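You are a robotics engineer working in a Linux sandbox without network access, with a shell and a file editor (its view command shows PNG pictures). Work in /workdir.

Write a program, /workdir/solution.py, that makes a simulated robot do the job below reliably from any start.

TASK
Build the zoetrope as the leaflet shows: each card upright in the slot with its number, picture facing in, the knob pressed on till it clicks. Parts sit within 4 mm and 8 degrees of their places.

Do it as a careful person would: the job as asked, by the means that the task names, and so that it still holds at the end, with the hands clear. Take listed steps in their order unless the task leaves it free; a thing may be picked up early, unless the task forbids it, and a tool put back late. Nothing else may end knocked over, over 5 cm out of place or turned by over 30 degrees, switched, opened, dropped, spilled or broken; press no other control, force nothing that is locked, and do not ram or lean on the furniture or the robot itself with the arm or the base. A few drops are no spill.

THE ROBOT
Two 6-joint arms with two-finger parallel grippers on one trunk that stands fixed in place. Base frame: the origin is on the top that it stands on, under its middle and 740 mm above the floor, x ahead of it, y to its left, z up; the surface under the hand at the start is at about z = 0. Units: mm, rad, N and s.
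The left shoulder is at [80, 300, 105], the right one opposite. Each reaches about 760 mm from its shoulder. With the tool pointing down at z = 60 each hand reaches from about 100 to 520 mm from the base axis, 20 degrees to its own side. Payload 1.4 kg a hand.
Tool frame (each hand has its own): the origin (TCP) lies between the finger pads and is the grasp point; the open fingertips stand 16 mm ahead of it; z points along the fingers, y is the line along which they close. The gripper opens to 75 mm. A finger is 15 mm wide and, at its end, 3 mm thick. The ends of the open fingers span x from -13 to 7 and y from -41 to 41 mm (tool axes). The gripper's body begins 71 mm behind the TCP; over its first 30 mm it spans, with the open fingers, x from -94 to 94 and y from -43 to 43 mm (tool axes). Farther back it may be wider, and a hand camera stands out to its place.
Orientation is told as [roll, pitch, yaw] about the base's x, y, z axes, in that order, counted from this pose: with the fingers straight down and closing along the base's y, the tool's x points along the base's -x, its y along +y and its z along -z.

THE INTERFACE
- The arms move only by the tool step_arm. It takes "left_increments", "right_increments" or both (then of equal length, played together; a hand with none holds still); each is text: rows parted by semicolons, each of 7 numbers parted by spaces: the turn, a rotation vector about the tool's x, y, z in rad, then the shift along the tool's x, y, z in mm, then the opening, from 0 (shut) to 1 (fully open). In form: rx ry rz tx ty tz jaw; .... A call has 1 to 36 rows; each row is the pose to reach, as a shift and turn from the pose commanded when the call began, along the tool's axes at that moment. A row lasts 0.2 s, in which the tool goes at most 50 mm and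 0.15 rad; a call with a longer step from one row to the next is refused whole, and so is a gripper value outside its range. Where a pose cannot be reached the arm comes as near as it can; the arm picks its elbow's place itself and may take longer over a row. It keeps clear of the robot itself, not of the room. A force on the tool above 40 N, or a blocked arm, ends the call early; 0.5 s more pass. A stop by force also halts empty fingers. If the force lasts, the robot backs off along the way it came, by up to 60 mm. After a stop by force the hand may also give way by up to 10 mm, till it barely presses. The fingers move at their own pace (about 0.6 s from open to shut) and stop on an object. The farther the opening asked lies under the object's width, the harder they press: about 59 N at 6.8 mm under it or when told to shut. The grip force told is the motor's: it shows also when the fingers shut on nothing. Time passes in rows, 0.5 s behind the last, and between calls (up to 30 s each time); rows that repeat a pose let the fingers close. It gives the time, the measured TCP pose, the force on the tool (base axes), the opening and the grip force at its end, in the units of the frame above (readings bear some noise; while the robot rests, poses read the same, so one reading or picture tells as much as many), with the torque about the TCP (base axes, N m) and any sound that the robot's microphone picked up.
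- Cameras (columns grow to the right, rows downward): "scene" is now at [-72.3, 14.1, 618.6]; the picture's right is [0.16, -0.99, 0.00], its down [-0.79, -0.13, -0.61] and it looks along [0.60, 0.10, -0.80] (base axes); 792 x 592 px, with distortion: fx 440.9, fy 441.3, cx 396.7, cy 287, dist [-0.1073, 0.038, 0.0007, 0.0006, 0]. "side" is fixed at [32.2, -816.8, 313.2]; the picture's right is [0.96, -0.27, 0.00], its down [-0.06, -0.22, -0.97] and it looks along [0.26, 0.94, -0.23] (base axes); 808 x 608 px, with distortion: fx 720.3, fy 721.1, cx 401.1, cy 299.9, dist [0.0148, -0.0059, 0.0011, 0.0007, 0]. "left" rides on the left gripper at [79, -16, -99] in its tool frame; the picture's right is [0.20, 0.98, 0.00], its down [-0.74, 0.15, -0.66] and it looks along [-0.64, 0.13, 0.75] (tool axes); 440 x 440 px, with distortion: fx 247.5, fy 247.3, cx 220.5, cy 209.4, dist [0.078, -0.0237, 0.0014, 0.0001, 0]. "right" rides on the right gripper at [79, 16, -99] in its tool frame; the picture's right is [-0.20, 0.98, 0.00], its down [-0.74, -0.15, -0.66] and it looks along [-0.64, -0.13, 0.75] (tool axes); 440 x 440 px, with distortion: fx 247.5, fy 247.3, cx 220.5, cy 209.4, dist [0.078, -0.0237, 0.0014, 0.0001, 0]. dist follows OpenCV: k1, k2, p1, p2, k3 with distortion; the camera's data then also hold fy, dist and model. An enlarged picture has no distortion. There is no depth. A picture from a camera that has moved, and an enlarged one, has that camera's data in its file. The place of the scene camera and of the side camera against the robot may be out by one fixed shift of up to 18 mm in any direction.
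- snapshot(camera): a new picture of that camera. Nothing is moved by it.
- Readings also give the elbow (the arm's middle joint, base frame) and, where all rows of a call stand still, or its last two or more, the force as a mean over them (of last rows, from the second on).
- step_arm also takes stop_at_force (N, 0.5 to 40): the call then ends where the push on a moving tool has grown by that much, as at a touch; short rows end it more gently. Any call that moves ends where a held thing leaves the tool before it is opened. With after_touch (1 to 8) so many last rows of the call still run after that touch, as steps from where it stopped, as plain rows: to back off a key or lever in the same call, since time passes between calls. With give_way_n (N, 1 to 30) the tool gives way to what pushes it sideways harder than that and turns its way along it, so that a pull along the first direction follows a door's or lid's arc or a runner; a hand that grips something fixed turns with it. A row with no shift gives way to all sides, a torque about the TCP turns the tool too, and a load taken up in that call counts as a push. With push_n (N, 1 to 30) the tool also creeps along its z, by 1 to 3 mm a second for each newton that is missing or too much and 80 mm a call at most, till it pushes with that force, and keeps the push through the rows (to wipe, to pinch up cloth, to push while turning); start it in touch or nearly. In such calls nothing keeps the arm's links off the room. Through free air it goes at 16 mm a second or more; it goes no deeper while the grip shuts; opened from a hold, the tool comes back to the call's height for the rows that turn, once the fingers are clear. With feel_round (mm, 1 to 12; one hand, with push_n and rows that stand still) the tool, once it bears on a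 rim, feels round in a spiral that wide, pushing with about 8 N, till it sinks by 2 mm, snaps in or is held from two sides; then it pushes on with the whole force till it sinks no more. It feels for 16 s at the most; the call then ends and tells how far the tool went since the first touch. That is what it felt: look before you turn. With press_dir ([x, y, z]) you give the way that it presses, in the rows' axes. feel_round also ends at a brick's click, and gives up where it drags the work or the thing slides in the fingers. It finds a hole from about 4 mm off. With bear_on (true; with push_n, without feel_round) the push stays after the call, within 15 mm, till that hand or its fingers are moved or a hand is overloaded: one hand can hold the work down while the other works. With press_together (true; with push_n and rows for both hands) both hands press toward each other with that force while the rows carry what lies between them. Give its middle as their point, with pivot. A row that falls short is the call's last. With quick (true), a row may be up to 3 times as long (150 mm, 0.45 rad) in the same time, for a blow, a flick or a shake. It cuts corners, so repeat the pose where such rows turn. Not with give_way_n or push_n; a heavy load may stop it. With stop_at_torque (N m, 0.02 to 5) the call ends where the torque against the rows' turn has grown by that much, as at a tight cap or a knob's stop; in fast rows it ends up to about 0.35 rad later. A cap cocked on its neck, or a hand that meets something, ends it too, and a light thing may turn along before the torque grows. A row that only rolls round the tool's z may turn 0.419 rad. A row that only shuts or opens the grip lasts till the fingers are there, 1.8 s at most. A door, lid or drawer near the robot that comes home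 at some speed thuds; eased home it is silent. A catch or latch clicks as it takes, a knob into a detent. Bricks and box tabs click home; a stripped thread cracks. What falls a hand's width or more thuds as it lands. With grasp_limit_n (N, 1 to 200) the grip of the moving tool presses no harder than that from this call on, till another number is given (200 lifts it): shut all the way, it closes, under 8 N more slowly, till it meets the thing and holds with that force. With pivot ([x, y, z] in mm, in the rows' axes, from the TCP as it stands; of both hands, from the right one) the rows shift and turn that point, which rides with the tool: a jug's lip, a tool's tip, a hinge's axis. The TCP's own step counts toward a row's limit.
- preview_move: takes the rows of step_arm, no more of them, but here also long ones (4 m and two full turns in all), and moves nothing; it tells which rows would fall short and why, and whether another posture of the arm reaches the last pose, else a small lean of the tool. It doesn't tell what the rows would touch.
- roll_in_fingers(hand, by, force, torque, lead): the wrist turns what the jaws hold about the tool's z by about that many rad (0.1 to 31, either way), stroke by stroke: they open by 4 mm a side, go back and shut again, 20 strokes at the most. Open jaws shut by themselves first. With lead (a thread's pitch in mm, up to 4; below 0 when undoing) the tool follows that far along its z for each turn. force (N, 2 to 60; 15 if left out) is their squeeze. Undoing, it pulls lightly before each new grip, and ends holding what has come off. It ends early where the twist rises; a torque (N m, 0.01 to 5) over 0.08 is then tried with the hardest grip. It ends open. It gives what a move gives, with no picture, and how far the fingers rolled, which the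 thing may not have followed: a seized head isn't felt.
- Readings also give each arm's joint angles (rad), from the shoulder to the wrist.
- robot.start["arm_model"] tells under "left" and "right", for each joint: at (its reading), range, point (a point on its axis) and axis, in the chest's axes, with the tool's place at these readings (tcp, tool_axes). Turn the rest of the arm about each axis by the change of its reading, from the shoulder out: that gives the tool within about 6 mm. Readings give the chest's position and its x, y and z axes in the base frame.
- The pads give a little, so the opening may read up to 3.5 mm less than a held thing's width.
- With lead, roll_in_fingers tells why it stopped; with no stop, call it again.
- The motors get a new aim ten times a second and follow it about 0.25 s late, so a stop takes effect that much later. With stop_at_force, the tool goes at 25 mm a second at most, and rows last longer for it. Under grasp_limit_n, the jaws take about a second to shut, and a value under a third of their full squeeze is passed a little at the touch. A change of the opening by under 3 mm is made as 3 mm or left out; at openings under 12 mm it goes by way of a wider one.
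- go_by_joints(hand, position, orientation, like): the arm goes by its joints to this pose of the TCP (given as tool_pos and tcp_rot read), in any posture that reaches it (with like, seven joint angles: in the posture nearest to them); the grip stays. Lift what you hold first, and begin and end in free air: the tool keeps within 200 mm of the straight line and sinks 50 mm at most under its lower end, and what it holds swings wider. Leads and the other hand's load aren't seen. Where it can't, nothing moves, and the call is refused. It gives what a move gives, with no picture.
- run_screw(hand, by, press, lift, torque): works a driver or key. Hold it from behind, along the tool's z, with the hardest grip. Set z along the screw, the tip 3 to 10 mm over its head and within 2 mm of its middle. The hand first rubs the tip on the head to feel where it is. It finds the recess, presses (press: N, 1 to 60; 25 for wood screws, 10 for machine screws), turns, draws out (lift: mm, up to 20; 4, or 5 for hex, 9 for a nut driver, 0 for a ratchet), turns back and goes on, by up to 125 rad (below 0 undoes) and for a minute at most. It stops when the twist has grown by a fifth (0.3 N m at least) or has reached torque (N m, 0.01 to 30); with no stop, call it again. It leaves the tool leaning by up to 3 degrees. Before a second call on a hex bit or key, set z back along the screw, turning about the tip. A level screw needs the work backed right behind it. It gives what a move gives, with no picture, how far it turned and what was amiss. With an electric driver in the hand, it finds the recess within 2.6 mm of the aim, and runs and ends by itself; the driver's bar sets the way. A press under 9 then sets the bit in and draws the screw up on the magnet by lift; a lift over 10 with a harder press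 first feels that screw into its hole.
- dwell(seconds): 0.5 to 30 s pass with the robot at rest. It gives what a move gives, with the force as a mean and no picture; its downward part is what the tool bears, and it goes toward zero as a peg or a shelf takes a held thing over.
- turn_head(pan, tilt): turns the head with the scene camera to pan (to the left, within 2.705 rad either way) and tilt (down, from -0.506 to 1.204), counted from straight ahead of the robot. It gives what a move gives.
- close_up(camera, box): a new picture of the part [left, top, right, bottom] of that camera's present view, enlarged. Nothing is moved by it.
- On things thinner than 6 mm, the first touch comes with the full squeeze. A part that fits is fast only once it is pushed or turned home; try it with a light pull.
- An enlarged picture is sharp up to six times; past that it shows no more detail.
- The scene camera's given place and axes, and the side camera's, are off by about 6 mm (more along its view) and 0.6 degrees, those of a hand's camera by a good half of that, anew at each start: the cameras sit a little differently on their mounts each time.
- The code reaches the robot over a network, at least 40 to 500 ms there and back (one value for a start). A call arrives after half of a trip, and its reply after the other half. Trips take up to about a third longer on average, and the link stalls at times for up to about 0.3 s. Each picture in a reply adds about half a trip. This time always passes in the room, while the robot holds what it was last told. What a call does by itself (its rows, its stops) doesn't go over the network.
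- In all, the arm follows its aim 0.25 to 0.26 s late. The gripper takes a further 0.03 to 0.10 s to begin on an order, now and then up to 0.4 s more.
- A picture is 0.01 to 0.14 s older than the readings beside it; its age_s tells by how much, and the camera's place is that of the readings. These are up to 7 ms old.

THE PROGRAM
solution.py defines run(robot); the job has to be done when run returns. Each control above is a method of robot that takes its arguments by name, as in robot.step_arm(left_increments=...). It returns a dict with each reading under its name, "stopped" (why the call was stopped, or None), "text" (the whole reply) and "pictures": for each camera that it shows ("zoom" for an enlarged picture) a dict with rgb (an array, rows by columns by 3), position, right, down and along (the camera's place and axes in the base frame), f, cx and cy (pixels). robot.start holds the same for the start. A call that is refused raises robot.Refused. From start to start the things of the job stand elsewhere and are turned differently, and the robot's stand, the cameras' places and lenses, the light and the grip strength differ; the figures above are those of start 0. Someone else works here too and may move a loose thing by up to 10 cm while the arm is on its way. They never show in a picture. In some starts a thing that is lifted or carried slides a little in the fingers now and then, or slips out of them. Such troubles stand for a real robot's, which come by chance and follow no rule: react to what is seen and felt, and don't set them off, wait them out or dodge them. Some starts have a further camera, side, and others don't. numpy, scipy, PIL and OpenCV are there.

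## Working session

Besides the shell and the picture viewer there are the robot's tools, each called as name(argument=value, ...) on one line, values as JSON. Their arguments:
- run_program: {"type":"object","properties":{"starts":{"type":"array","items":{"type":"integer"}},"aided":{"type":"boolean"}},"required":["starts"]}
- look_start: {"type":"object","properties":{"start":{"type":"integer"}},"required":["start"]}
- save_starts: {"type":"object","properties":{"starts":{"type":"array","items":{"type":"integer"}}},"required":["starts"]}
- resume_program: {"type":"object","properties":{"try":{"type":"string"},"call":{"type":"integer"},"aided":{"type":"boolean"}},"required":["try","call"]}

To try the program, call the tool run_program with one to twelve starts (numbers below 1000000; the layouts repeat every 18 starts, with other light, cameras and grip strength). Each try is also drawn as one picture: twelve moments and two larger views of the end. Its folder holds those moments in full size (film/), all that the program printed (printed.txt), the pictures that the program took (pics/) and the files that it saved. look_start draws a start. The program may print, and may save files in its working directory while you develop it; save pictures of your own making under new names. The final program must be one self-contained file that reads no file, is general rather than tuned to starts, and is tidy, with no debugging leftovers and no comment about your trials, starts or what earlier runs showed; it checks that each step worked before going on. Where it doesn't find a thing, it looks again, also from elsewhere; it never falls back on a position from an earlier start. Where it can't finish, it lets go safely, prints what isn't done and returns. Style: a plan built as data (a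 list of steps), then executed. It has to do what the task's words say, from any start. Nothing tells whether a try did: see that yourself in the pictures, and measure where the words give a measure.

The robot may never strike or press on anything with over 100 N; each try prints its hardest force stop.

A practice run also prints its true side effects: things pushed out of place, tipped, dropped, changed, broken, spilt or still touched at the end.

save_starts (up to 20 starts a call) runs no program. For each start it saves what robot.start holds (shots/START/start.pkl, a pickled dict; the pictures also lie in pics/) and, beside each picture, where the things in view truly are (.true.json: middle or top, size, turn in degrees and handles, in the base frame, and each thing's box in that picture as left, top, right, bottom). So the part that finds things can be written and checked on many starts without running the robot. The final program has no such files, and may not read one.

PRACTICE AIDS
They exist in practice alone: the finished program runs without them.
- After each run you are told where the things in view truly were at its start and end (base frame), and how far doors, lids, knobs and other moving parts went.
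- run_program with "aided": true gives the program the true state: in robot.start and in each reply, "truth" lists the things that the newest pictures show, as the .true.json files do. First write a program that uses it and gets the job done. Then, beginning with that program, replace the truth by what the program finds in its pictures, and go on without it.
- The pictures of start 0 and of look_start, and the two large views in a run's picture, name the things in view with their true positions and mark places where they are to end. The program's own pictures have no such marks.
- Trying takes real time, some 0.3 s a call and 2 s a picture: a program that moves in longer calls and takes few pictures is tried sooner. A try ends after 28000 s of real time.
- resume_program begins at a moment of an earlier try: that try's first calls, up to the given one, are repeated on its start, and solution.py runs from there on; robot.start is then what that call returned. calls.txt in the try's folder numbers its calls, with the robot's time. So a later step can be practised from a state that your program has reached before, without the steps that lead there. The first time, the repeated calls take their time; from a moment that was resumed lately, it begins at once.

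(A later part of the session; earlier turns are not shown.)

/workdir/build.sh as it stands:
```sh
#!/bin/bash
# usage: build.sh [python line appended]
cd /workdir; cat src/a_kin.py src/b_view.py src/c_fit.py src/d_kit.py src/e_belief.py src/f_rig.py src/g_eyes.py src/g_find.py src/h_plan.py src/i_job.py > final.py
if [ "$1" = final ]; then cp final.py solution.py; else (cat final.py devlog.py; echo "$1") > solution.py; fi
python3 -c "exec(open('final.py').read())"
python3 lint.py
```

```bash
cd /workdir && cat src/i_job.py
```

```text
# ---------------------------------------------------------------- taking and putting down

LIGHT_GRIP, GRIP_FORCE, FULL_GRIP = 8, 40, 200


class Handler(Planner):
    """Picks parts up and lets them go, and gets back to a safe state after trouble."""

    def lose(self, name, why):
        side = self.holder(name)
        if side:
            self.arms[side].held = None
            self.belief.attach(name, "board")
        self.belief.shape.pop(name, None)
        self.last_seen[name] = self.at(name)[:3, 3]
        raise Trouble(f"the {name} {why}")

    def miss(self, name, why):
        """Gives up on a part's place, unless it is in a hand, where `recover` checks on it."""
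        if self.holder(name):
            raise Trouble(f"the {name} {why}")
        self.lose(name, why)

    def rise(self, side, height, **options):
        """Lifts a hand, and at least far enough for it and its load to be off the spindle."""
        held = self.arms[side].held
        spindle = self.spindle_over(self.at(held)[:3, 3] if held else apply(self.at(side), PAD))
        self.line(side, raised(self.at(side), max(height, spindle + 14)), **options)

    def stand_by(self, side, busy):
        self.watch_from(other(side), apply(self.at("stand"), EZ * 110), busy)

    def reach_round(self, grasp, seen_by):
        """Brings the open fingers round a part, by sight. False if the part isn't there."""
        name, side, fingers = grasp.name, grasp.side, hand_shape(grasp.opening)
        _, across, ahead = (self.at(name) @ grasp.tool)[:3, :3].T
        away = -ahead if self.holder(name) else unit(EZ - across[2] * across)

        def over(height):
            T = self.at(name) @ grasp.tool
            return frame(None, away * (height + np.clip(0.7 - self.headroom([(T, fingers)]), 0, 2.5))) @ T

        pads = apply(over(0), PAD)
        body = apply(self.at(name), np.vstack([circle(PARTS[name].width / 2, z) for z in (0, PARTS[name].height)]))
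        clear = max(((body - pads) @ away).max(), self.spindle_over(pads)) + 11
        self.travel(side, over(clear + 18), grasp.opening)
        idle = max(self.reply[side + "_ft_force"][2], 0)
        for stage in range(5):
            if name not in self.look(side, *seen_by, frame_by=None if "disc" in seen_by else apply(self.at(name), PARTS[name].shape.cloud)):
                return False
            miss = (np.abs(apply(inv(self.at(side)) @ over(0), PAD) - PAD) / (2.0, 1.5, 3.0 if grasp.width == CARD_THICK else 1.3)).max()
            last = stage == 4 or self.reply[side + "_ft_force"][2] > idle + 9
            if miss < 1 + 1.5 * last:
                return True
            if last or self.headroom([(over(0), fingers)]) < -1:
                raise Trouble(f"the fingers don't get round the {name} that way")
            if stage:
                self.line(side, over(0), pace=12 if miss > 5 else 5, free=False)
            elif self.belief.deviation(side, name) < 2.5:
                self.line(side, over(clear), over(0), pace=14, free=False)
            else:
                self.line(side, over(clear), pace=14)

    def reach_for(self, grasp):
        name = grasp.name
        if not self.reach_round(grasp, ["disc", name] if self.belief.parent[name] == "disc" else [name, "board"]):
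            self.miss(name, "is not where it was")

    def take(self, grasp):
        """Shuts a hand on a part."""
        name, side, belief = grasp.name, grasp.side, self.belief
        self.reach_for(grasp)
        for press in (2, 0.5, -1):
            if grasp.by_edges:
                self.line(side, raised(self.at(name) @ grasp.tool, -press), pace=3, free=False, rest=2)
            self.grip(side, 0, grasp_limit_n=LIGHT_GRIP if grasp.by_edges else GRIP_FORCE)
            if self.arms[side].width < grasp.width + 0.5:
                break
        if abs(self.arms[side].width + 1.2 - grasp.width) > min(3, grasp.width / 2):
            self.miss(name, "was missed")
        giver, self.arms[side].held, self.arms[side].held_width = self.holder(name), name, grasp.width
        belief.attach(name, side)
        belief.loosen(name, doubt_of(0.04, 1.0) * (6 if grasp.by_edges else 1))
        if giver:
            self.open_hand(giver)

    def pick(self, name, grasp):
        side = grasp.side
        if grasp.turned_over:
            self.belief.shift(name, other_way_up(name))
        self.failed_grasps.append((side, self.at(name) @ grasp.tool))
        self.stand_by(side, [raised(T, rise) @ grasp.tool for T, rise in ((self.at(name), 0), (self.at(name), 60), (grasp.goal, 100), (grasp.goal, 0))])
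        self.take(grasp)
        low = self.at(side)
        self.rise(side, 30, pace=14, free=False, rest=0)
        self.check_hold(side)
        if grasp.width != CARD_THICK and not self.look(side, name):
            self.line(side, raised(low, 2), pace=10, free=False)
            self.lose(name, "doesn't show in the fingers")
        self.failed_grasps.pop()
        self.spare_room = SPARE_ROOM

    def drag(self, grasp):
        """Draws a part along under the fingertips; where it ends has to be seen afresh."""
        name, side = grasp.name, grasp.side
        shift = (grasp.goal - self.at(name))[:3, 3]
        self.failed_grasps.append((side, self.at(name) @ grasp.tool))
        self.park(other(side))
        self.reach_for(grasp)
        start = raised(self.at(name) @ grasp.tool, -4)
        self.last_seen[name] = self.at(name)[:3, 3] + shift
        if name in CARDS:
            tip, foot = (apply(self.at(name), X)[:, 2].min() for X in (apply(grasp.tool, FINGERTIP), ANY_CARD.cloud))
            shift[2] -= min(tip - foot - CARD_THICK, 7)
        self.line(side, start, frame(None, shift) @ start, pace=4, free=False)
        self.rise(side, 45, pace=14, free=False)

    def pick_or_drag(self, name, grasp):
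        """Picks a part up, unless there is no grasp or only an awkward one and it can be drawn into the open."""
        awkward = not grasp or grasp.cost > (17 if name in CARDS else 27)
        drag = awkward and self.belief.parent[name] != "stand" and self.choose_drag(name)
        if drag:
            self.drag(drag)
        elif grasp:
            self.pick(name, grasp)
        else:
            self.last_seen[name], self.spare_room = self.at(name)[:3, 3], self.spare_room - 3
            self.withdraw()
            raise Trouble(f"the {name} lies where no hand can take it")

    def hand_over(self, name, cases):
        """Passes a part to the other hand, which takes it by its top. If that can't be, it is laid in the open to be taken anew."""
        giver, grasp = self.holder(name), self.meeting(name, cases)
        if not grasp:
            return self.set_aside(giver)
        self.park(grasp.side)
        self.travel(giver, self.hand_for(giver, grasp.goal))
        self.belief.loosen(name, self.slippage(name))
        for camera in (giver, "scene"):
            self.look(camera, name)
        self.take(grasp)
        self.line(giver, self.at(giver) @ BACK, pace=14, free=False)
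        self.check_hold(grasp.side)
        self.park(giver)

    def check_hold(self, side):
        arm = self.arms[side]
        if arm.width < 0.6 * arm.held_width - 0.8:
            self.lose(arm.held, "is not in the fingers")

    def hand_for(self, side, goal):
        return goal @ inv(self.belief.place[self.arms[side].held])

    def carry(self, side, *goals, **options):
        self.line(side, *(self.hand_for(side, goal) for goal in goals), **options)

    def open_hand(self, side):
        self.arms[side].held = None
        self.grip(side, min(self.arms[side].width + 13, FULL_OPENING))

    def let_go(self, side, parent, T, doubt):
        self.belief.put(self.arms[side].held, parent, T, doubt)
        self.open_hand(side)
        self.rise(side, 30, pace=20, rest=1, free=False)

    def put_down(self, side, goal):
        name = self.arms[side].held
        self.travel(side, self.hand_for(side, raised(goal, 28)))
        self.check_hold(side)
        self.sight(self.take_bearings(side), name, 0.5)
        self.look("scene", name)
        self.carry(side, raised(goal, 14), raised(goal, -1 - min(self.belief.deviation("board", name), 4)), pace=7, free=False)
        self.let_go(side, "board", inv(self.at("board")) @ goal, doubt_of(0.03, 4))
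        if not self.look(side, name):
            self.lose(name, "didn't stay where it was put")

    def set_aside(self, side):
        """Puts a held part down on a free spot, in the way that it rests best."""
        name = self.arms[side].held
        hanging = DOWN @ self.belief.place[name][:3, :3]
        resting = [rot(EY * s * math.pi / 2) for s in (-1, 1)] if name in CARDS else [np.eye(3)]
        for R, spot in product((*resting, hanging), self.free_spots(name)):
            grasp = self.choose(name, self.lying_at(name, spot, R))
            if grasp:
                return self.put_down(side, grasp.goal)
        raise Trouble(f"there is no room to put the {name} down")

    def fetch(self, name, goals):
        """Gets a part into a hand in a way that suits one of the goals, and gives that grasp."""
        for _ in range(6):
            if name in self.last_seen:
                self.find(name)
            side, grasp = self.holder(name), self.choose(name, goals)
            if not side:
                detour = not grasp and self.detour(name, goals)
                self.pick_or_drag(name, grasp or detour or self.choose_any(name))
                if self.holder(name) and grasp:
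                    return grasp
                if self.holder(name) and detour:
                    self.put_down(detour.side, detour.goal)
            elif grasp:
                return grasp
            elif self.arms[side].held_width == STEM:
                places = [goals] + [self.lying_at(name, spot) for spot in self.free_spots(name)]
                self.hand_over(name, [(place, None, self.rater([name])) for place in places])
            else:
                self.set_aside(side)
        raise Trouble(f"the {name} won't lie so that it can be taken")

    def recover(self):
        """Opens empty fingers and draws back a hand that is among the things, so that a step can begin again."""
        for side in sorted(SIDES, key=lambda side: bool(self.arms[side].held)):
            arm = self.arms[side]
            with suppress(Trouble):
                if arm.held:
                    self.check_hold(side)
            with suppress(Trouble, self.robot.Refused):
                if not arm.held and arm.jaw == 0:
                    self.open_hand(side)
                self.ease_off(side)
                if math.dist(*(self.at(hand)[:3, 3] for hand in SIDES)) < 80:
                    self.line(side, self.at(side) @ BACK, pace=14, free=False)
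                elif self.room(side, self.belief.joints[side], self.obstacles([arm.held]), arm.width) < 25:
                    self.rise(side, 35, pace=14, free=False)
            with suppress(self.robot.Refused):
                if not arm.in_step:
                    self.take_aim(side)

    def free_hands(self):
        for side in SIDES:
            if self.arms[side].held:
                self.set_aside(side)

    def withdraw(self):
        for side in sorted(SIDES, key=lambda side: -self.at(side)[2, 3]):
            with suppress(Trouble):
                self.park(side)
        for side in SIDES:
            self.park(side)


# ---------------------------------------------------------------- the steps

MOUTH = DISC_TOP - SLOT_FLOOR
IN_SLOT, ON_SEAT = doubt_of((0.04, 0.04, 0.02), (0.3, 1.2, 1.0)), doubt_of((0.01, 0.01, 0.05), (0.3, 0.3, 2.5))


class Builder(Handler):
    """The steps of the job. Each checks its result, and can be run again after trouble."""

    def __init__(self, robot):
        super().__init__(robot)
        self.disturbed = set()

    def wake(self):
        """Clears the view, and finds how each hand's camera sits by its own fingers."""
        for side, arm in self.arms.items():
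            self.take_aim(side, 40)
            for jaw in (FULL_OPENING, 16):
                if jaw != arm.jaw:
                    self.park(side, jaw=jaw)
                self.sight(self.picture(side, apply(self.at(side), hand_shape(arm.width).rows[:, :3]), 10), side, 0.45)

    def calibrate(self):
        """Ties each arm to the board by a look at the stand."""
        point, cloud = apply(self.at("stand"), EZ * 110), self.obstacles(["board"])

        def cost(side, T):
            return self.strain(side, T, FULL_OPENING, cloud) + max(130 - T[2, 3], 0) + 250 / math.dist(T[:3, 3], point)

        for side in SIDES:
            self.travel_to_best(self.viewpoints([side], point, (-0.6, 0, 0.6), (0.45, 0.6), (270, 330, 400, 470)), cost)
            if "stand" not in self.look(side, "stand", "board"):
                raise Trouble(f"the {side} camera doesn't see the stand")

    def find_parts(self):
        chart = self.chart("scene")
        for name in ("disc", "ring", "collar", "sleeve", "knob", "washer"):
            if name not in self.belief.shape:
                self.find(name, chart)
                chart = self.chart("scene") if PARTS[name].patch > 50 else chart

    def misfit(self, name, goal):
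        """How far a part's foot is off a goal, in the goal's axes."""
        return (inv(goal) @ self.at(name))[:3, 3]

    def fell_into_place(self, name, parent, T, doubt):
        """Whether a part that went missing over its place is seen in it."""
        if name not in self.last_seen or math.dist(self.last_seen[name][:2], (self.at(parent) @ T)[:2, 3]) > 10:
            return False
        self.belief.put(name, parent, T, doubt, PARTS[name].shape)
        for camera in CAMERAS:
            view = self.view_of(camera, parent, name)
            if self.sight(view, parent) and self.sight(view, name, 0.65):
                del self.last_seen[name]
                return True
        del self.belief.shape[name]
        return False

    # The parts on the spindle

    def on_spindle(self, turn, height, aside=0.0):
        return self.at("stand") @ frame(rot(EZ * turn), EZ * height + aside)

    def seat_of(self, name):
        return raised(spun(bearing(self.belief.between("stand", name)[0][:3, 0])), PARTS[name].seat)

    def gauge(self, name, side, wide=False):
        """Where a part's foot is against the stand's, seen from two or three sides."""
        X = apply(self.at(name), PARTS[name].shape.cloud * ((0.4, 0.4, 1) if name == "ring" else 1))
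        X = np.vstack([X, apply(self.at("stand"), np.outer((0 if name == "disc" else 90, SPINDLE_TIP), EZ))])
        below, seen = STACK[2 - (wide and name == "ring"):STACK.index(name)], False
        for camera in (other(side), "scene", side) if name == "ring" else (side, other(side), "scene"):
            if seen and self.belief.deviation("stand", name) < 0.45 + 0.5 * wide:
                break
            view = self.view_of(camera, "stand", *below, name, frame_by=None if wide else X)
            *_, fit = (self.sight(view, thing) for thing in ("stand", *below, name))
< truncated lines 320-346 >
...lf.carry(side, self.on_spindle(turn, inside, aside), pace=3.5, free=False, rest=1 + 2 * bool(attempt), press=min(attempt, 2) * 1.5)
            off = self.gauge(name, side)
            if norm(off[:2]) > 5:
                raise Trouble(f"the {name} slid past the spindle")
            if off[2] < max(entry - 5, inside + 3):
                break
            aside = -1.5 * unit(off * (1, 1, 0)) if attempt == 1 else rot(EZ * 2 * math.pi / 3) @ aside
        else:
            raise Trouble(f"the {name} doesn't go on the spindle")
        low = max(part.seat + 3, SPINDLE_TIP - free_length(name, inv(self.belief.place[name])))
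        if inside - low > 45:
            self.carry(side, self.on_spindle(turn, low + 25), pace=14, free=False, rest=1)
            self.gauge(name, side)
        self.carry(side, self.on_spindle(turn, low), pace=8, free=False)
        return side

    def check_seat(self, name):
        for camera in sorted(SIDES, key=lambda side: math.dist(self.at(side)[:2, 3], self.at(name)[:2, 3])):
            if -5 < self.gauge(name, camera, wide=True)[2] - PARTS[name].seat < 2.5:
                return
            self.belief.loosen(name, ON_SEAT)
        raise Trouble(f"the {name} is not down on its seat")

    def thread(self, name):
        if not self.fell_into_place(name, "stand", self.seat_of(name), ON_SEAT):
            side = self.lower_onto_spindle(name)
            self.let_go(side, "stand", self.seat_of(name), ON_SEAT)
        self.check_seat(name)

    def clicked(self):
        return "snap" in self.heard or "click" in self.heard

    def bear_down(self, side, name):
        """Presses a part ever harder, till it clicks or the hand slides on it, and eases off."""
        home = raised(self.at(side), PARTS[name].seat - self.misfit(name, self.at("stand"))[2])
        q = self.belief.joints_for(side, home)
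        with suppress(Trouble):
            for press in np.arange(2, 15, 1.5):
                force, sunk = norm(self.reply[side + "_ft_force"]), home[2, 3] - self.at(side)[2, 3]
                if not self.clicked() and force < 33 and sunk < 3 + force / 5:
                    self.drive(side, [q], free=False, press=press, start=q)
        with suppress(Trouble):
            self.line(side, raised(self.at(side), 1.5), free=False)
        self.belief.loosen("stand", doubt_of((0, 0, 0.03), (1.5, 1.5, 0)))

    def press_top(self, name):
        pose, rate = self.at(name), self.rater([name])
        presses = (grasp for side in self.empty_hands() for grasp in presses_on(name, side, pose, [EZ * PARTS[name].height]))
        grasp = cheapest(replace(grasp, cost=self.cost_to_take(grasp, pose, rate)) for grasp in presses)
        if not grasp:
            raise Trouble(f"no hand reaches the top of the {name}")
        self.failed_grasps.append((grasp.side, pose @ grasp.tool))
        self.stand_by(grasp.side, [pose @ grasp.tool])
        self.reach_for(grasp)
        self.bear_down(grasp.side, name)
        self.rise(grasp.side, 30, pace=14, free=False)

    def press_on(self, name):
        """Presses a part on as it is held, and if it slides in the fingers before it clicks, from above."""
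        loose = self.belief.parent[name] != "stand" or name in self.last_seen
        if loose and not self.fell_into_place(name, "stand", raised(self.seat_of(name), 3), ON_SEAT):
            self.heard = ""
            side = self.lower_onto_spindle(name)
            self.grip(side, 0, grasp_limit_n=FULL_GRIP)
            self.bear_down(side, name)
            self.let_go(side, "stand", raised(self.seat_of(name), 3 * (not self.clicked())), ON_SEAT)
        if not self.clicked():
            self.press_top(name)
        self.check_seat(name)
        if not self.clicked():
            raise Trouble(f"the {name} didn't click")

    # The cards

    def cards_in_disc(self):
        off = {name: inv(SLOTS[name]) @ self.belief.place[name] for name in CARDS if self.belief.parent[name] == "disc"}
        return [name for name, T in off.items() if name not in self.last_seen and T.diagonal().min() > 0.75 and norm(T[:3, 3]) < 15]

    def turn_disc(self, angle):
        """Turns the disc by its hub."""
        for _ in range(6):
            if abs(angle) < 0.14:
                return
            stroke, rate = angle / math.ceil(abs(angle) / 2.2), self.rater([arm.held for arm in self.arms.values()])
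            grasps = [Grasp("disc", side, turn @ grip_frame(30, lean)) for side, lean, turn in product(self.empty_hands(), LEANS[3:12], ROUND)]
            for stroke in (stroke, stroke / 2, stroke / 4):
                grasp = cheapest(replace(g, cost=sum(rate(g, self.at("disc") @ spun(a), 95) for a in (0, stroke))) for g in grasps)
                if grasp and grasp.cost < 14:
                    break
            if not grasp:
                break
            side, tool = grasp.side, grasp.tool
            self.stand_by(side, [self.at("disc") @ spun(a) @ tool for a in (0, stroke, stroke / 2)])
            if not self.reach_round(grasp, ["disc", "sleeve"]):
                break
            self.grip(side, 0, grasp_limit_n=15)
            start = self.belief.place["disc"]
            self.line(side, *(self.at("disc") @ spun(a) @ tool for a in np.linspace(0, stroke, 12)[1:]), pace=38, free=False, rest=2)
            self.grip(side, grasp.opening)
            self.belief.shift("disc", spun(stroke), doubt_of((0.003, 0.003, 0.06), 0))
            self.look(side, "disc", "sleeve")
            self.line(side, raised(self.at("disc") @ tool, 85), pace=25, rest=1, free=False)
            self.look(side, "disc", "sleeve")
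            angle = wrap(angle - bearing((inv(start) @ self.belief.place["disc"])[:3, 0]))
        raise Trouble("the disc can't be turned")

    def bring_slot_round(self, name):
        """Turns the disc, unless a card goes in easily as it stands, so that it and the next few do. False if no turn helps."""
        count, grasp = len(ROUND), self.choose(name, [self.slot(name)])
        if grasp and grasp.cost < 8:
            return True
        grasps = [self.choose(name, *case) for case in self.turnings(name)]
        costs = np.array([grasp.cost if grasp else math.inf for grasp in grasps])
        easy = costs < costs.min() + 2.0
        if easy.any() and costs[0] > costs.min() + 3.5:
            def run_of(k):
                following = [(k - 2 * step) % count for step in range(min(4, len(CARDS) - CARDS.index(name)))]
                return np.cumprod(easy[following]).sum() - 0.02 * np.minimum(costs[following], 20).sum() - 0.02 * min(k, count - k)
            self.turn_disc(wrap(max(range(count), key=run_of) * 2 * math.pi / count))
        return easy.any()

    def fetch_card(self, name):
        """Gets a card into a hand by its top, and its slot within that hand's reach."""
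        for _ in range(8):
            if name in self.last_seen:
                self.find(name)
            held = self.holder(name) and Grasp(name, self.holder(name), inv(self.belief.place[name]))
            if not (held and (held.by_edges or apply(held.tool, PAD)[2] < 35)) and self.bring_slot_round(name):
                break
            if held:
                self.hand_over(name, self.turnings(name))
            else:
                self.pick_or_drag(name, self.choose_any(name))
        else:
            raise Trouble(f"the {name} can't be got hold of")
        grasp = self.choose(name, [self.slot(name)])
        if not grasp:
            raise Trouble(f"the slot of the {name} is out of reach")
        if self.holder(name):
            self.stand_by(grasp.side, [raised(grasp.goal, rise) @ grasp.tool for rise in (100, 0)])
        else:
            self.pick(name, grasp)
        return grasp.side

    def see_cards(self, names, spin, least_facing=0.2):
        """Looks at the disc and some cards with every camera, those that face a card first. Gives the cards that are plainly missing."""
        self.belief.loosen("disc", doubt_of((0.002, 0.002, spin), 0))
        views = [self.view_of(camera, "disc", *names) for camera in CAMERAS]
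        views, missing = [view for view in views if self.sight(view, "disc")], []
        for name in names:
            worth = {view: self.facing(view.camera, name) * self.in_view(view, name) ** 2 for view in views}
            useful, fit = [view for view in views if self.facing(view.camera, name) >= least_facing], 0.0
            for view in sorted(useful, key=worth.get, reverse=True):
                fit = max(fit, self.sight(view, name, 0.45, may_have_moved=fit < 0.7))
            if not fit and any(self.in_view(view, name) > 0.6 for view in useful):
                missing.append(name)
        return missing

    def insert(self, name):
        self.disturbed |= {card for card in CARDS if math.dist(SLOTS[card][:3, 3], SLOTS[name][:3, 3]) < 2.5 * CARD_WIDTH}
        side, belief = self.fetch_card(name), self.belief

        def near(out, up):
            return self.slot(name) @ frame(None, (out, 0, up))

        def gauge(spin):
            self.check_hold(side)
            belief.loosen(name, 0.05 * self.slippage(name))
            self.see_cards([name], spin)
            return self.misfit(name, self.slot(name))

        self.travel(side, self.hand_for(side, near(24, MOUTH + 20)))
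        self.stand_by(side, [self.hand_for(side, near(0, 0))])
        self.check_hold(side)
        belief.loosen(name, self.slippage(name))
        if self.see_cards([name], 0.02, 0):
            raise Trouble(f"the {name} is not to be seen at its slot")
        way = [near(7, MOUTH + 4)]
        for _ in range(3):
            for _ in range(4):
                self.carry(side, *way, near(0, MOUTH + 2.5), pace=7, rest=2)
                way, off = [], gauge(0.01)
                if norm(off[:2]) > 4.5:
                    raise Trouble(f"the {name} is not over its slot")
                if (np.abs(off[:2]) < (1.2, 0.9)).all():
                    break
            self.carry(side, near(0, 0.5), pace=2.5, free=False, rest=1)
            height = gauge(0.04)[2]
            if 4 < height < MOUTH - 2:
                self.carry(side, near(0, 0.5), pace=2.5, free=False, rest=3, press=1)
                height = gauge(0.04)[2]
            if height < 4:
                return self.let_go(side, "disc", SLOTS[name], IN_SLOT)
            way = [raised(self.at(name), 3)]
        raise Trouble(f"the {name} doesn't go into its slot")

    def skew(self, name):
        """How far a card in the disc is from standing right, as a share of what will pass."""
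        corners = block([0], (-CARD_WIDTH / 2, CARD_WIDTH / 2), (0, CARD_HEIGHT))
        return np.abs((apply(inv(SLOTS[name]) @ self.belief.place[name], corners) - corners) / (6.0, 3.4, 3.0)).max()

    def suspects(self, names):
        """Those of some cards that seem askew in their slots, and those that seem to be gone."""
        for name in names:
            self.belief.put(name, "disc", SLOTS[name], IN_SLOT)
        missing = self.see_cards(names, 0.03) if names else []
        return [name for name in names if self.skew(name) > 1], missing

    def askew_cards(self):
        """Looks at the cards that a hand has been near, and from close by at any that seem wrong. Gives those that are askew."""
        askew, missing = self.suspects([name for name in self.cards_in_disc() if name in self.disturbed])
        self.disturbed = {*askew, *missing}
        for name in askew + missing:
            with suppress(Trouble):
                self.go_to_see(name)
            askew, missing = self.suspects([name])
            if missing:
                self.lose(name, "is not in its slot")
            if not askew:
                self.disturbed.remove(name)
        return sorted(self.disturbed)

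    def room_over_slot(self, name):
        others = [apply(self.belief.place[card], PARTS[card].shape.cloud) for card in self.cards_in_disc() if card != name]
        return min((gap([(SLOTS[name], PARTS[name].shape)], cloud, 1.0) for cloud in others), default=1.0)

    def stand_cards(self, *names):
        """Stands some cards in their slots, and stands up again any that are pushed askew."""
        for _ in range(len(names) + 4):
            for name in names:
                self.fell_into_place(name, "disc", SLOTS[name], IN_SLOT)
            wrong = self.askew_cards() + [name for name in names if name not in self.cards_in_disc()]
            if not wrong:
                return
            self.insert(max(wrong, key=lambda name: (self.room_over_slot(name), bool(self.holder(name)))))
        raise Trouble("the cards don't stay upright")

    def check_cards(self):
        self.disturbed = set(CARDS)
        self.stand_cards(*CARDS)

    def check_whole(self):
        self.disturbed = set(CARDS)
        wrong = self.askew_cards()
        wrong += [name for name in ("disc", "ring", "knob") if abs(self.gauge(name, "left", wide=True)[2] - PARTS[name].seat) > 3]
        if wrong:
            raise Trouble(f"out of place: {', '.join(wrong)}")


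# ---------------------------------------------------------------- the plan

@dataclass(frozen=True)
class Step:
    aim: str
    action: callable
    arguments: tuple = ()
    attempts: int = 8
    made_up_later: bool = False


PLAN = [
    Step("clear the view and check the hands' cameras", Builder.wake),
    Step("find the stand and the board", Builder.find_board),
    Step("find and read the cards", Builder.find_cards),
    Step("find the other parts", Builder.find_parts),
    Step("look at the stand with each hand", Builder.calibrate),
    *(Step(f"put the {name} on the spindle", Builder.thread, (name,)) for name in ("collar", "disc", "sleeve")),
    *(Step(f"stand {name} in its slot", Builder.stand_cards, (name,), attempts=5, made_up_later=True) for name in CARDS),
    Step("see that all the cards stand in their slots", Builder.check_cards),
    *(Step(f"put the {name} on the spindle", Builder.thread, (name,)) for name in ("ring", "washer")),
    Step("press the knob on till it clicks", Builder.press_on, ("knob",)),
    Step("check the finished zoetrope", Builder.check_whole, attempts=2),
]
LET_GO = Step("put down what the hands hold", Builder.free_hands, attempts=4)
WITHDRAW = Step("take the hands clear", Builder.withdraw, attempts=4)


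def carry_out(builder, step):
    for _ in range(step.attempts):
        try:
            step.action(builder, *step.arguments)
            return True
        except (Trouble, builder.robot.Refused) as trouble:
            print(f"{step.aim}: {trouble}")
            builder.recover()
    return False


def run(robot):
    builder = Builder(robot)
    for k, step in enumerate(PLAN):
        if not carry_out(builder, step):
            carry_out(builder, LET_GO)
            if not step.made_up_later:
                print("Not done: " + "; ".join(step.aim for step in PLAN[k:]))
                break
    carry_out(builder, WITHDRAW)
```

```bash
cd /workdir && rm -f STOP && ./build.sh "" && mkdir -p bak/src_028 && cp src/* bak/src_028/ && tail -3 solution.py
```

```text
2551 lines; longest 152
    try: _run(Counted(robot)); log('END')
    except Exception: log('CRASH', traceback.format_exc())
```

run_program(starts=[66,67,68,69,70,71,59,62])

```text
start 66: the program ran to its end; ended at 782 s after 663 calls; force stops 0; side effects: none; picture: runs/028_start66/film.png
truly, at the start (base frame, mm): bearing collar middle [192.0, 217.0, 12.0], turned 28.0 degrees; slotted disc middle [290.0, 335.0, 27.0], turned -90.0 degrees; spacer sleeve middle [401.0, 354.0, 26.0], turned 116.0 degrees; picture card middle [260.0, -105.0, 41.0], turned -90.0 degrees; picture card middle [260.0, -177.0, 41.0], turned -90.0 degrees; picture card middle [260.0, -249.0, 41.0], turned -90.0 degrees; picture card middle [260.0, -321.0, 41.0], turned -90.0 degrees; picture card middle [355.0, -105.0, 41.0], turned -90.0 degrees; picture card middle [355.0, -177.0, 41.0], turned -90.0 degrees; picture card middle [355.0, -249.0, 41.0], turned -90.0 degrees; picture card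 middle [355.0, -321.0, 41.0], turned -90.0 degrees; picture card middle [450.0, -105.0, 41.0], turned -90.0 degrees; picture card middle [450.0, -177.0, 41.0], turned -90.0 degrees; picture card middle [450.0, -249.0, 41.0], turned -90.0 degrees; picture card middle [450.0, -321.0, 41.0], turned -90.0 degrees; top ring middle [435.0, 220.0, 22.0], turned -90.0 degrees
truly, at the end (base frame, mm): bearing collar middle [360.0, 30.0, 42.0], turned 97.0 degrees; slotted disc middle [360.0, 30.0, 65.0], turned 135.0 degrees; spacer sleeve middle [360.0, 30.0, 98.0], turned 23.0 degrees; picture card middle [408.0, 78.0, 83.0], turned -45.0 degrees; picture card middle [295.0, 12.0, 83.0], turned 105.0 degrees; picture card middle [409.0, -18.0, 83.0], turned -135.0 degrees; picture card middle [312.0, 78.0, 83.0], turned 45.0 degrees; picture card middle [343.0, -36.0, 83.0], turned 165.0 degrees; picture card middle [343.0, 96.0, 83.0], turned 15.0 degrees; picture card middle [426.0, 12.0, 83.0], turned -105.0 degrees; picture card middle [312.0, -18.0, 83.0], turned 135.0 degrees; picture card middle [378.0, -36.0, 83.0], turned -165.0 degrees; picture card middle [295.0, 48.0, 83.0], turned 75.0 degrees; picture card middle [426.0, 48.0, 83.0], turned -75.0 degrees; picture card middle [378.0, 96.0, 83.0], turned -15.0 degrees; top ring middle [360.0, 30.0, 120.0], turned -106.0 degrees
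put the collar on the spindle: the collar slid past the spindle
put the disc on the spindle: the left arm stopped: stopped in row 4 (left hand): the held thing left the tool;

start 67: the program ran to its end; ended at 1760 s after 1167 calls; force stops 0; side effects: none; picture: runs/028_start67/film.png
truly, at the start (base frame, mm): bearing collar middle [35.0, 153.0, 6.0], turned -59.0 degrees; slotted disc middle [231.0, 365.0, 27.0], turned 63.0 degrees; spacer sleeve middle [403.0, 302.0, 26.0], turned 20.0 degrees; picture card middle [210.0, -155.0, 41.0], turned -90.0 degrees; picture card middle [210.0, -227.0, 41.0], turned -90.0 degrees; picture card middle [210.0, -299.0, 41.0], turned -90.0 degrees; picture card middle [210.0, -371.0, 41.0], turned -90.0 degrees; picture card middle [305.0, -155.0, 41.0], turned -90.0 degrees; picture card middle [305.0, -227.0, 41.0], turned -90.0 degrees; picture card middle [305.0, -299.0, 41.0], turned -90.0 degrees; picture card middle [305.0, -371.0, 41.0], turned -90.0 degrees; picture card middle [400.0, -155.0, 41.0], turned -90.0 degrees; picture card middle [400.0, -227.0, 41.0], turned -90.0 degrees; picture card middle [400.0, -299.0, 41.0], turned -90.0 degrees; picture card middle [400.0, -371.0, 41.0], turned -90.0 degrees; top ring middle [385.0, 170.0, 22.0], turned -90.0 degrees
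truly, at the end (base frame, mm): bearing collar middle [311.0, -20.0, 42.0], turned 162.0 degrees; slotted disc middle [311.0, -20.0, 65.0], turned 44.0 degrees; spacer sleeve middle [311.0, -20.0, 98.0], turned 48.0 degrees; picture card middle [357.0, -70.0, 83.0], turned -137.0 degrees; picture card middle [294.0, 45.0, 83.0], turned 13.0 degrees; picture card middle [261.0, -67.0, 83.0], turned 134.0 degrees; picture card middle [360.0, 27.0, 83.0], turned -46.0 degrees; picture card middle [245.0, -1.0, 83.0], turned 73.0 degrees; picture card middle [377.0, -4.0, 83.0], turned -76.0 degrees; picture card middle [291.0, -85.0, 83.0], turned 164.0 degrees; picture card middle [264.0, 29.0, 83.0], turned 44.0 degrees; picture card middle [245.0, -36.0, 83.0], turned 104.0 degrees; picture card middle [330.0, 45.0, 83.0], turned -16.0 degrees; picture card middle [327.0, -88.0, 83.0], turned -166.0 degrees; picture card middle [376.0, -39.0, 83.0], turned -106.0 degrees; top ring middle [311.0, -20.0, 123.0], turned -76.0 degrees
put the disc on the spindle: the left arm stopped: stopped in row 4 (left hand): the held thing left the tool;
stand card 2 in its slot: the right arm stopped: stopped in row 8 (right hand): the held thing left the tool; 
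stand card 2 in its slot: the fingers don't get round the card 2 that way
stand card 2 in its slot: the fingers don't get round the card 2 that way
stand card 2 in its slot: the fingers don't get round the card 2 that way
stand card 2 in its slot: the fingers don't get round the card 2 that way
put down what the hands hold: the right arm stopped: stopped in row 8 (right hand): the held thing left the to
put down what the hands hold: the card 2 is not in the fingers
stand card 7 in its slot: the fingers don't get round the card 7 that way
press the knob on till it clicks: the knob didn't click
press the knob on till it clicks: the knob didn't click
press the knob on till it clicks: the knob didn't click
press the knob on till it clicks: the knob didn't click
press the knob on till it clicks: the knob is not to be seen at the spindle
press the knob on till it clicks: the knob is nowhere to be seen
press the knob on till it clicks: the knob is nowhere to be seen
press the knob on till it clicks: the knob is nowhere to be seen
Not done: press the knob on till it clicks; check the finished zoetrope

start 68: the program ran to its end; ended at 830 s after 639 calls; force stops 0; side effects: none; picture: runs/028_start68/film.png
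truly, at the start (base frame, mm): bearing collar middle [239.0, 237.0, 16.0], turned -25.0 degrees; slotted disc middle [278.0, 433.0, 27.0], turned 117.0 degrees; spacer sleeve middle [546.0, 359.0, 9.0], turned -86.0 degrees; picture card middle [260.0, -105.0, 41.0], turned -90.0 degrees; picture card middle [260.0, -177.0, 41.0], turned -90.0 degrees; picture card middle [260.0, -249.0, 41.0], turned -90.0 degrees; picture card middle [260.0, -321.0, 41.0], turned -90.0 degrees; picture card middle [355.0, -105.0, 41.0], turned -90.0 degrees; picture card middle [355.0, -177.0, 41.0], turned -90.0 degrees; picture card middle [355.0, -249.0, 41.0], turned -90.0 degrees; picture card middle [355.0, -321.0, 41.0], turned -90.0 degrees; picture card middle [450.0, -105.0, 41.0], turned -90.0 degrees; picture card middle [450.0, -177.0, 41.0], turned -90.0 degrees; picture card middle [450.0, -249.0, 41.0], turned -90.0 degrees; picture card middle [450.0, -321.0, 41.0], turned -90.0 degrees; top ring middle [385.0, 210.0, 22.0], turned 78.0 degrees
truly, at the end (base frame, mm): bearing collar middle [360.0, 30.0, 42.0], turned -56.0 degrees; slotted disc middle [360.0, 30.0, 65.0], turned 120.0 degrees; spacer sleeve middle [360.0, 30.0, 98.0], turned -112.0 degrees; picture card middle [419.0, 64.0, 83.0], turned -60.0 degrees; picture card middle [292.0, 30.0, 83.0], turned 90.0 degrees; picture card middle [394.0, -29.0, 83.0], turned -150.0 degrees; picture card middle [327.0, 87.0, 83.0], turned 30.0 degrees; picture card middle [326.0, -29.0, 83.0], turned 150.0 degrees; picture card middle [360.0, 98.0, 83.0], turned 0.0 degrees; picture card middle [419.0, -4.0, 83.0], turned -120.0 degrees; picture card middle [301.0, -4.0, 83.0], turned 120.0 degrees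; picture card middle [360.0, -38.0, 83.0], turned 180.0 degrees; picture card middle [301.0, 64.0, 83.0], turned 60.0 degrees; picture card middle [428.0, 30.0, 83.0], turned -90.0 degrees; picture card middle [393.0, 87.0, 83.0], turned -30.0 degrees; top ring middle [360.0, 31.0, 120.0], turned 0.0 degrees

start 69: the program ran to its end; ended at 1084 s after 707 calls; force stops 0; side effects: none; picture: runs/028_start69/film.png
truly, at the start (base frame, mm): bearing collar middle [175.0, 138.0, 6.0], turned 46.0 degrees; slotted disc middle [255.0, 425.0, 27.0], turned 103.0 degrees; spacer sleeve middle [404.0, 368.0, 26.0], turned -40.0 degrees; picture card middle [260.0, -105.0, 41.0], turned -90.0 degrees; picture card middle [260.0, -177.0, 41.0], turned -90.0 degrees; picture card middle [260.0, -249.0, 41.0], turned -90.0 degrees; picture card middle [260.0, -321.0, 41.0], turned -90.0 degrees; picture card middle [355.0, -105.0, 41.0], turned -90.0 degrees; picture card middle [355.0, -177.0, 41.0], turned -90.0 degrees; picture card middle [355.0, -249.0, 41.0], turned -90.0 degrees; picture card middle [355.0, -321.0, 41.0], turned -90.0 degrees; picture card middle [450.0, -105.0, 41.0], turned -90.0 degrees; picture card middle [450.0, -177.0, 41.0], turned -90.0 degrees; picture card middle [450.0, -249.0, 41.0], turned -90.0 degrees; picture card middle [450.0, -321.0, 41.0], turned -90.0 degrees; top ring middle [435.0, 220.0, 22.0], turned -90.0 degrees
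truly, at the end (base frame, mm): bearing collar middle [361.0, 30.0, 42.0], turned 37.0 degrees; slotted disc middle [361.0, 30.0, 65.0], turned 125.0 degrees; spacer sleeve middle [361.0, 30.0, 98.0], turned 25.0 degrees; picture card middle [417.0, 69.0, 83.0], turned -55.0 degrees; picture card middle [293.0, 24.0, 83.0], turned 95.0 degrees; picture card middle [400.0, -26.0, 83.0], turned -145.0 degrees; picture card middle [322.0, 86.0, 83.0], turned 35.0 degrees; picture card middle [332.0, -32.0, 83.0], turned 155.0 degrees; picture card middle [355.0, 98.0, 83.0], turned 4.0 degrees; picture card middle [422.0, 2.0, 83.0], turned -115.0 degrees; picture card middle [305.0, -9.0, 83.0], turned 125.0 degrees; picture card middle [367.0, -38.0, 83.0], turned -175.0 degrees; picture card middle [299.0, 59.0, 83.0], turned 65.0 degrees; picture card middle [428.0, 36.0, 83.0], turned -85.0 degrees; picture card middle [390.0, 92.0, 83.0], turned -25.0 degrees; top ring middle [361.0, 30.0, 120.0], turned -115.0 degrees
put the ring on the spindle: the ring is not down on its seat
put the ring on the spindle: the ring is not down on its seat
press the knob on till it clicks: the knob is not where it was

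start 70: the program ran to its end; ended at 723 s after 574 calls; force stops 0; side effects: none; picture: runs/028_start70/film.png
truly, at the start (base frame, mm): bearing collar middle [120.0, 112.0, 6.0], turned -113.0 degrees; slotted disc middle [298.0, 408.0, 27.0], turned -172.0 degrees; spacer sleeve middle [489.0, 369.0, 26.0], turned -54.0 degrees; picture card middle [260.0, -105.0, 41.0], turned -90.0 degrees; picture card middle [260.0, -177.0, 41.0], turned -90.0 degrees; picture card middle [260.0, -249.0, 41.0], turned -90.0 degrees; picture card middle [260.0, -321.0, 41.0], turned -90.0 degrees; picture card middle [355.0, -105.0, 41.0], turned -90.0 degrees; picture card middle [355.0, -177.0, 41.0], turned -90.0 degrees; picture card middle [355.0, -249.0, 41.0], turned -90.0 degrees; picture card middle [355.0, -321.0, 41.0], turned -90.0 degrees; picture card middle [450.0, -105.0, 41.0], turned -90.0 degrees; picture card middle [450.0, -177.0, 41.0], turned -90.0 degrees; picture card middle [450.0, -249.0, 41.0], turned -90.0 degrees; picture card middle [450.0, -321.0, 41.0], turned -90.0 degrees; top ring middle [435.0, 220.0, 22.0], turned -90.0 degrees
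truly, at the end (base frame, mm): bearing collar middle [361.0, 30.0, 42.0], turned -156.0 degrees; slotted disc middle [360.0, 30.0, 65.0], turned 118.0 degrees; spacer sleeve middle [360.0, 30.0, 98.0], turned -89.0 degrees; picture card middle [420.0, 62.0, 83.0], turned -61.0 degrees; picture card middle [292.0, 32.0, 83.0], turned 88.0 degrees; picture card middle [392.0, -30.0, 83.0], turned -152.0 degrees; picture card middle [328.0, 90.0, 83.0], turned 28.0 degrees; picture card middle [325.0, -28.0, 83.0], turned 148.0 degrees; picture card middle [363.0, 98.0, 83.0], turned -2.0 degrees; picture card middle [418.0, -6.0, 83.0], turned -122.0 degrees; picture card middle [301.0, -2.0, 83.0], turned 118.0 degrees; picture card middle [358.0, -38.0, 83.0], turned 178.0 degrees; picture card middle [303.0, 66.0, 83.0], turned 58.0 degrees; picture card middle [429.0, 28.0, 83.0], turned -92.0 degrees; picture card middle [396.0, 88.0, 83.0], turned -31.0 degrees; top ring middle [360.0, 30.0, 120.0], turned -122.0 degrees
put the ring on the spindle: the ring is not where it was

start 71: the program ran to its end; ended at 962 s after 623 calls; force stops 0; side effects: none; picture: runs/028_start71/film.png
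truly, at the start (base frame, mm): bearing collar middle [203.0, 70.0, 16.0], turned 95.0 degrees; slotted disc middle [348.0, 341.0, 26.0], turned -15.0 degrees; spacer sleeve middle [503.0, 236.0, 26.0], turned -41.0 degrees; picture card middle [260.0, -205.0, 41.0], turned -90.0 degrees; picture card middle [260.0, -277.0, 41.0], turned -90.0 degrees; picture card middle [260.0, -349.0, 41.0], turned -90.0 degrees; picture card middle [260.0, -421.0, 41.0], turned -90.0 degrees; picture card middle [355.0, -205.0, 41.0], turned -90.0 degrees; picture card middle [355.0, -277.0, 41.0], turned -90.0 degrees; picture card middle [355.0, -349.0, 41.0], turned -90.0 degrees; picture card middle [355.0, -421.0, 41.0], turned -90.0 degrees; picture card middle [450.0, -205.0, 41.0], turned -90.0 degrees; picture card middle [450.0, -277.0, 41.0], turned -90.0 degrees; picture card middle [450.0, -349.0, 41.0], turned -90.0 degrees; picture card middle [450.0, -421.0, 41.0], turned -90.0 degrees; top ring middle [363.0, 111.0, 22.0], turned 85.0 degrees
truly, at the end (base frame, mm): bearing collar middle [360.0, -70.0, 42.0], turned 53.0 degrees; slotted disc middle [360.0, -70.0, 65.0], turned 115.0 degrees; spacer sleeve middle [360.0, -70.0, 98.0], turned 134.0 degrees; picture card middle [422.0, -41.0, 83.0], turned -65.0 degrees; picture card middle [293.0, -63.0, 83.0], turned 85.0 degrees; picture card middle [389.0, -131.0, 83.0], turned -155.0 degrees; picture card middle [333.0, -10.0, 83.0], turned 25.0 degrees; picture card middle [321.0, -125.0, 83.0], turned 145.0 degrees; picture card middle [366.0, -2.0, 83.0], turned -5.0 degrees; picture card middle [416.0, -109.0, 83.0], turned -125.0 degrees; picture card middle [299.0, -98.0, 83.0], turned 115.0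 degrees; picture card middle [355.0, -138.0, 83.0], turned 175.0 degrees; picture card middle [305.0, -30.0, 83.0], turned 55.0 degrees; picture card middle [428.0, -76.0, 83.0], turned -95.0 degrees; picture card middle [399.0, -14.0, 83.0], turned -35.0 degrees; top ring middle [360.0, -70.0, 120.0], turned 115.0 degrees

start 59: the program ran to its end; ended at 1070 s after 659 calls; force stops 1, the hardest at 40 N; side effects: none; picture: runs/028_start59/film.png
truly, at the start (base frame, mm): bearing collar middle [204.0, 230.0, 16.0], turned 178.0 degrees; slotted disc middle [242.0, 418.0, 27.0], turned 13.0 degrees; spacer sleeve middle [498.0, 348.0, 26.0], turned 100.0 degrees; picture card middle [260.0, -105.0, 41.0], turned -90.0 degrees; picture card middle [260.0, -177.0, 41.0], turned -90.0 degrees; picture card middle [260.0, -249.0, 41.0], turned -90.0 degrees; picture card middle [260.0, -321.0, 41.0], turned -90.0 degrees; picture card middle [355.0, -105.0, 41.0], turned -90.0 degrees; picture card middle [355.0, -177.0, 41.0], turned -90.0 degrees; picture card middle [355.0, -249.0, 41.0], turned -90.0 degrees; picture card middle [355.0, -321.0, 41.0], turned -90.0 degrees; picture card middle [450.0, -105.0, 41.0], turned -90.0 degrees; picture card middle [450.0, -177.0, 41.0], turned -90.0 degrees; picture card middle [450.0, -249.0, 41.0], turned -90.0 degrees; picture card middle [450.0, -321.0, 41.0], turned -90.0 degrees; top ring middle [435.0, 220.0, 22.0], turned -90.0 degrees
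truly, at the end (base frame, mm): bearing collar middle [361.0, 31.0, 42.0], turned 134.0 degrees; slotted disc middle [360.0, 30.0, 65.0], turned 120.0 degrees; spacer sleeve middle [360.0, 30.0, 98.0], turned -96.0 degrees; picture card middle [419.0, 65.0, 83.0], turned -60.0 degrees; picture card middle [292.0, 30.0, 83.0], turned 90.0 degrees; picture card middle [395.0, -28.0, 83.0], turned -150.0 degrees; picture card middle [326.0, 89.0, 83.0], turned 30.0 degrees; picture card middle [327.0, -28.0, 83.0], turned 150.0 degrees; picture card middle [360.0, 98.0, 83.0], turned 0.0 degrees; picture card middle [420.0, -3.0, 83.0], turned -120.0 degrees; picture card middle [301.0, -4.0, 83.0], turned 120.0 degrees; picture card middle [361.0, -38.0, 83.0], turned -180.0 degrees; picture card middle [302.0, 64.0, 83.0], turned 60.0 degrees; picture card middle [428.0, 31.0, 83.0], turned -90.0 degrees; picture card middle [394.0, 90.0, 83.0], turned -30.0 degrees; top ring middle [361.0, 31.0, 120.0], turned -120.0 degrees
stand card 1 in its slot: the card 1 is not over its slot
put the washer on the spindle: the washer slid past the spindle
put the washer on the spindle: the washer slid past the spindle
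press the knob on till it clicks: the knob is not down on its seat
press the knob on till it clicks: the knob didn't click
press the knob on till it clicks: the knob is not down on its seat
press the knob on till it clicks: the knob is not down on its seat
press the knob on till it clicks: the knob is not down on its seat
press the knob on till it clicks: the knob is not down on its seat
press the knob on till it clicks: the knob is not down on its seat
press the knob on till it clicks: the knob is not down on its seat
Not done: press the knob on till it clicks; check the finished zoetrope

start 62: the program ran to its end; ended at 1032 s after 702 calls; force stops 0; side effects: none; picture: runs/028_start62/film.png
truly, at the start (base frame, mm): bearing collar middle [211.0, 63.0, 16.0], turned 43.0 degrees; slotted disc middle [240.0, 392.0, 27.0], turned 68.0 degrees; spacer sleeve middle [415.0, 392.0, 26.0], turned -122.0 degrees; picture card middle [260.0, -105.0, 41.0], turned -90.0 degrees; picture card middle [260.0, -177.0, 41.0], turned -90.0 degrees; picture card middle [260.0, -249.0, 41.0], turned -90.0 degrees; picture card middle [260.0, -321.0, 41.0], turned -90.0 degrees; picture card middle [355.0, -105.0, 41.0], turned -90.0 degrees; picture card middle [355.0, -177.0, 41.0], turned -90.0 degrees; picture card middle [355.0, -249.0, 41.0], turned -90.0 degrees; picture card middle [355.0, -321.0, 41.0], turned -90.0 degrees; picture card middle [450.0, -105.0, 41.0], turned -90.0 degrees; picture card middle [450.0, -177.0, 41.0], turned -90.0 degrees; picture card middle [450.0, -249.0, 41.0], turned -90.0 degrees; picture card middle [450.0, -321.0, 41.0], turned -90.0 degrees; top ring middle [435.0, 220.0, 22.0], turned -90.0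 degrees
truly, at the end (base frame, mm): bearing collar middle [361.0, 30.0, 42.0], turned 11.0 degrees; slotted disc middle [361.0, 30.0, 65.0], turned 122.0 degrees; spacer sleeve middle [361.0, 30.0, 98.0], turned -16.0 degrees; picture card middle [419.0, 66.0, 83.0], turned -58.0 degrees; picture card middle [293.0, 28.0, 83.0], turned 91.0 degrees; picture card middle [397.0, -28.0, 83.0], turned -149.0 degrees; picture card middle [326.0, 88.0, 83.0], turned 32.0 degrees; picture card middle [329.0, -29.0, 83.0], turned 152.0 degrees; picture card middle [359.0, 98.0, 83.0], turned 2.0 degrees; picture card middle [421.0, -2.0, 83.0], turned -118.0 degrees; picture card middle [303.0, -5.0, 83.0], turned 122.0 degrees; picture card middle [363.0, -38.0, 83.0], turned -178.0 degrees; picture card middle [301.0, 63.0, 83.0], turned 62.0 degrees; picture card middle [429.0, 32.0, 83.0], turned -89.0 degrees; picture card middle [394.0, 92.0, 83.0], turned -28.0 degrees; top ring middle [361.0, 30.0, 123.0], turned -119.0 degrees
stand card 1 in its slot: the card 1 is not over its slot
press the knob on till it clicks: the knob didn't click
press the knob on till it clicks: the knob didn't click
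press the knob on till it clicks: the knob didn't click
press the knob on till it clicks: the knob is not to be seen at the spindle
press the knob on till it clicks: the knob lies where no hand can take it
press the knob on till it clicks: the knob lies where no hand can take it
press the knob on till it clicks: the knob lies where no hand can take it
press the knob on till it clicks: the knob lies where no hand can take it
Not done: press the knob on till it clicks; check the finished zoetrope
```

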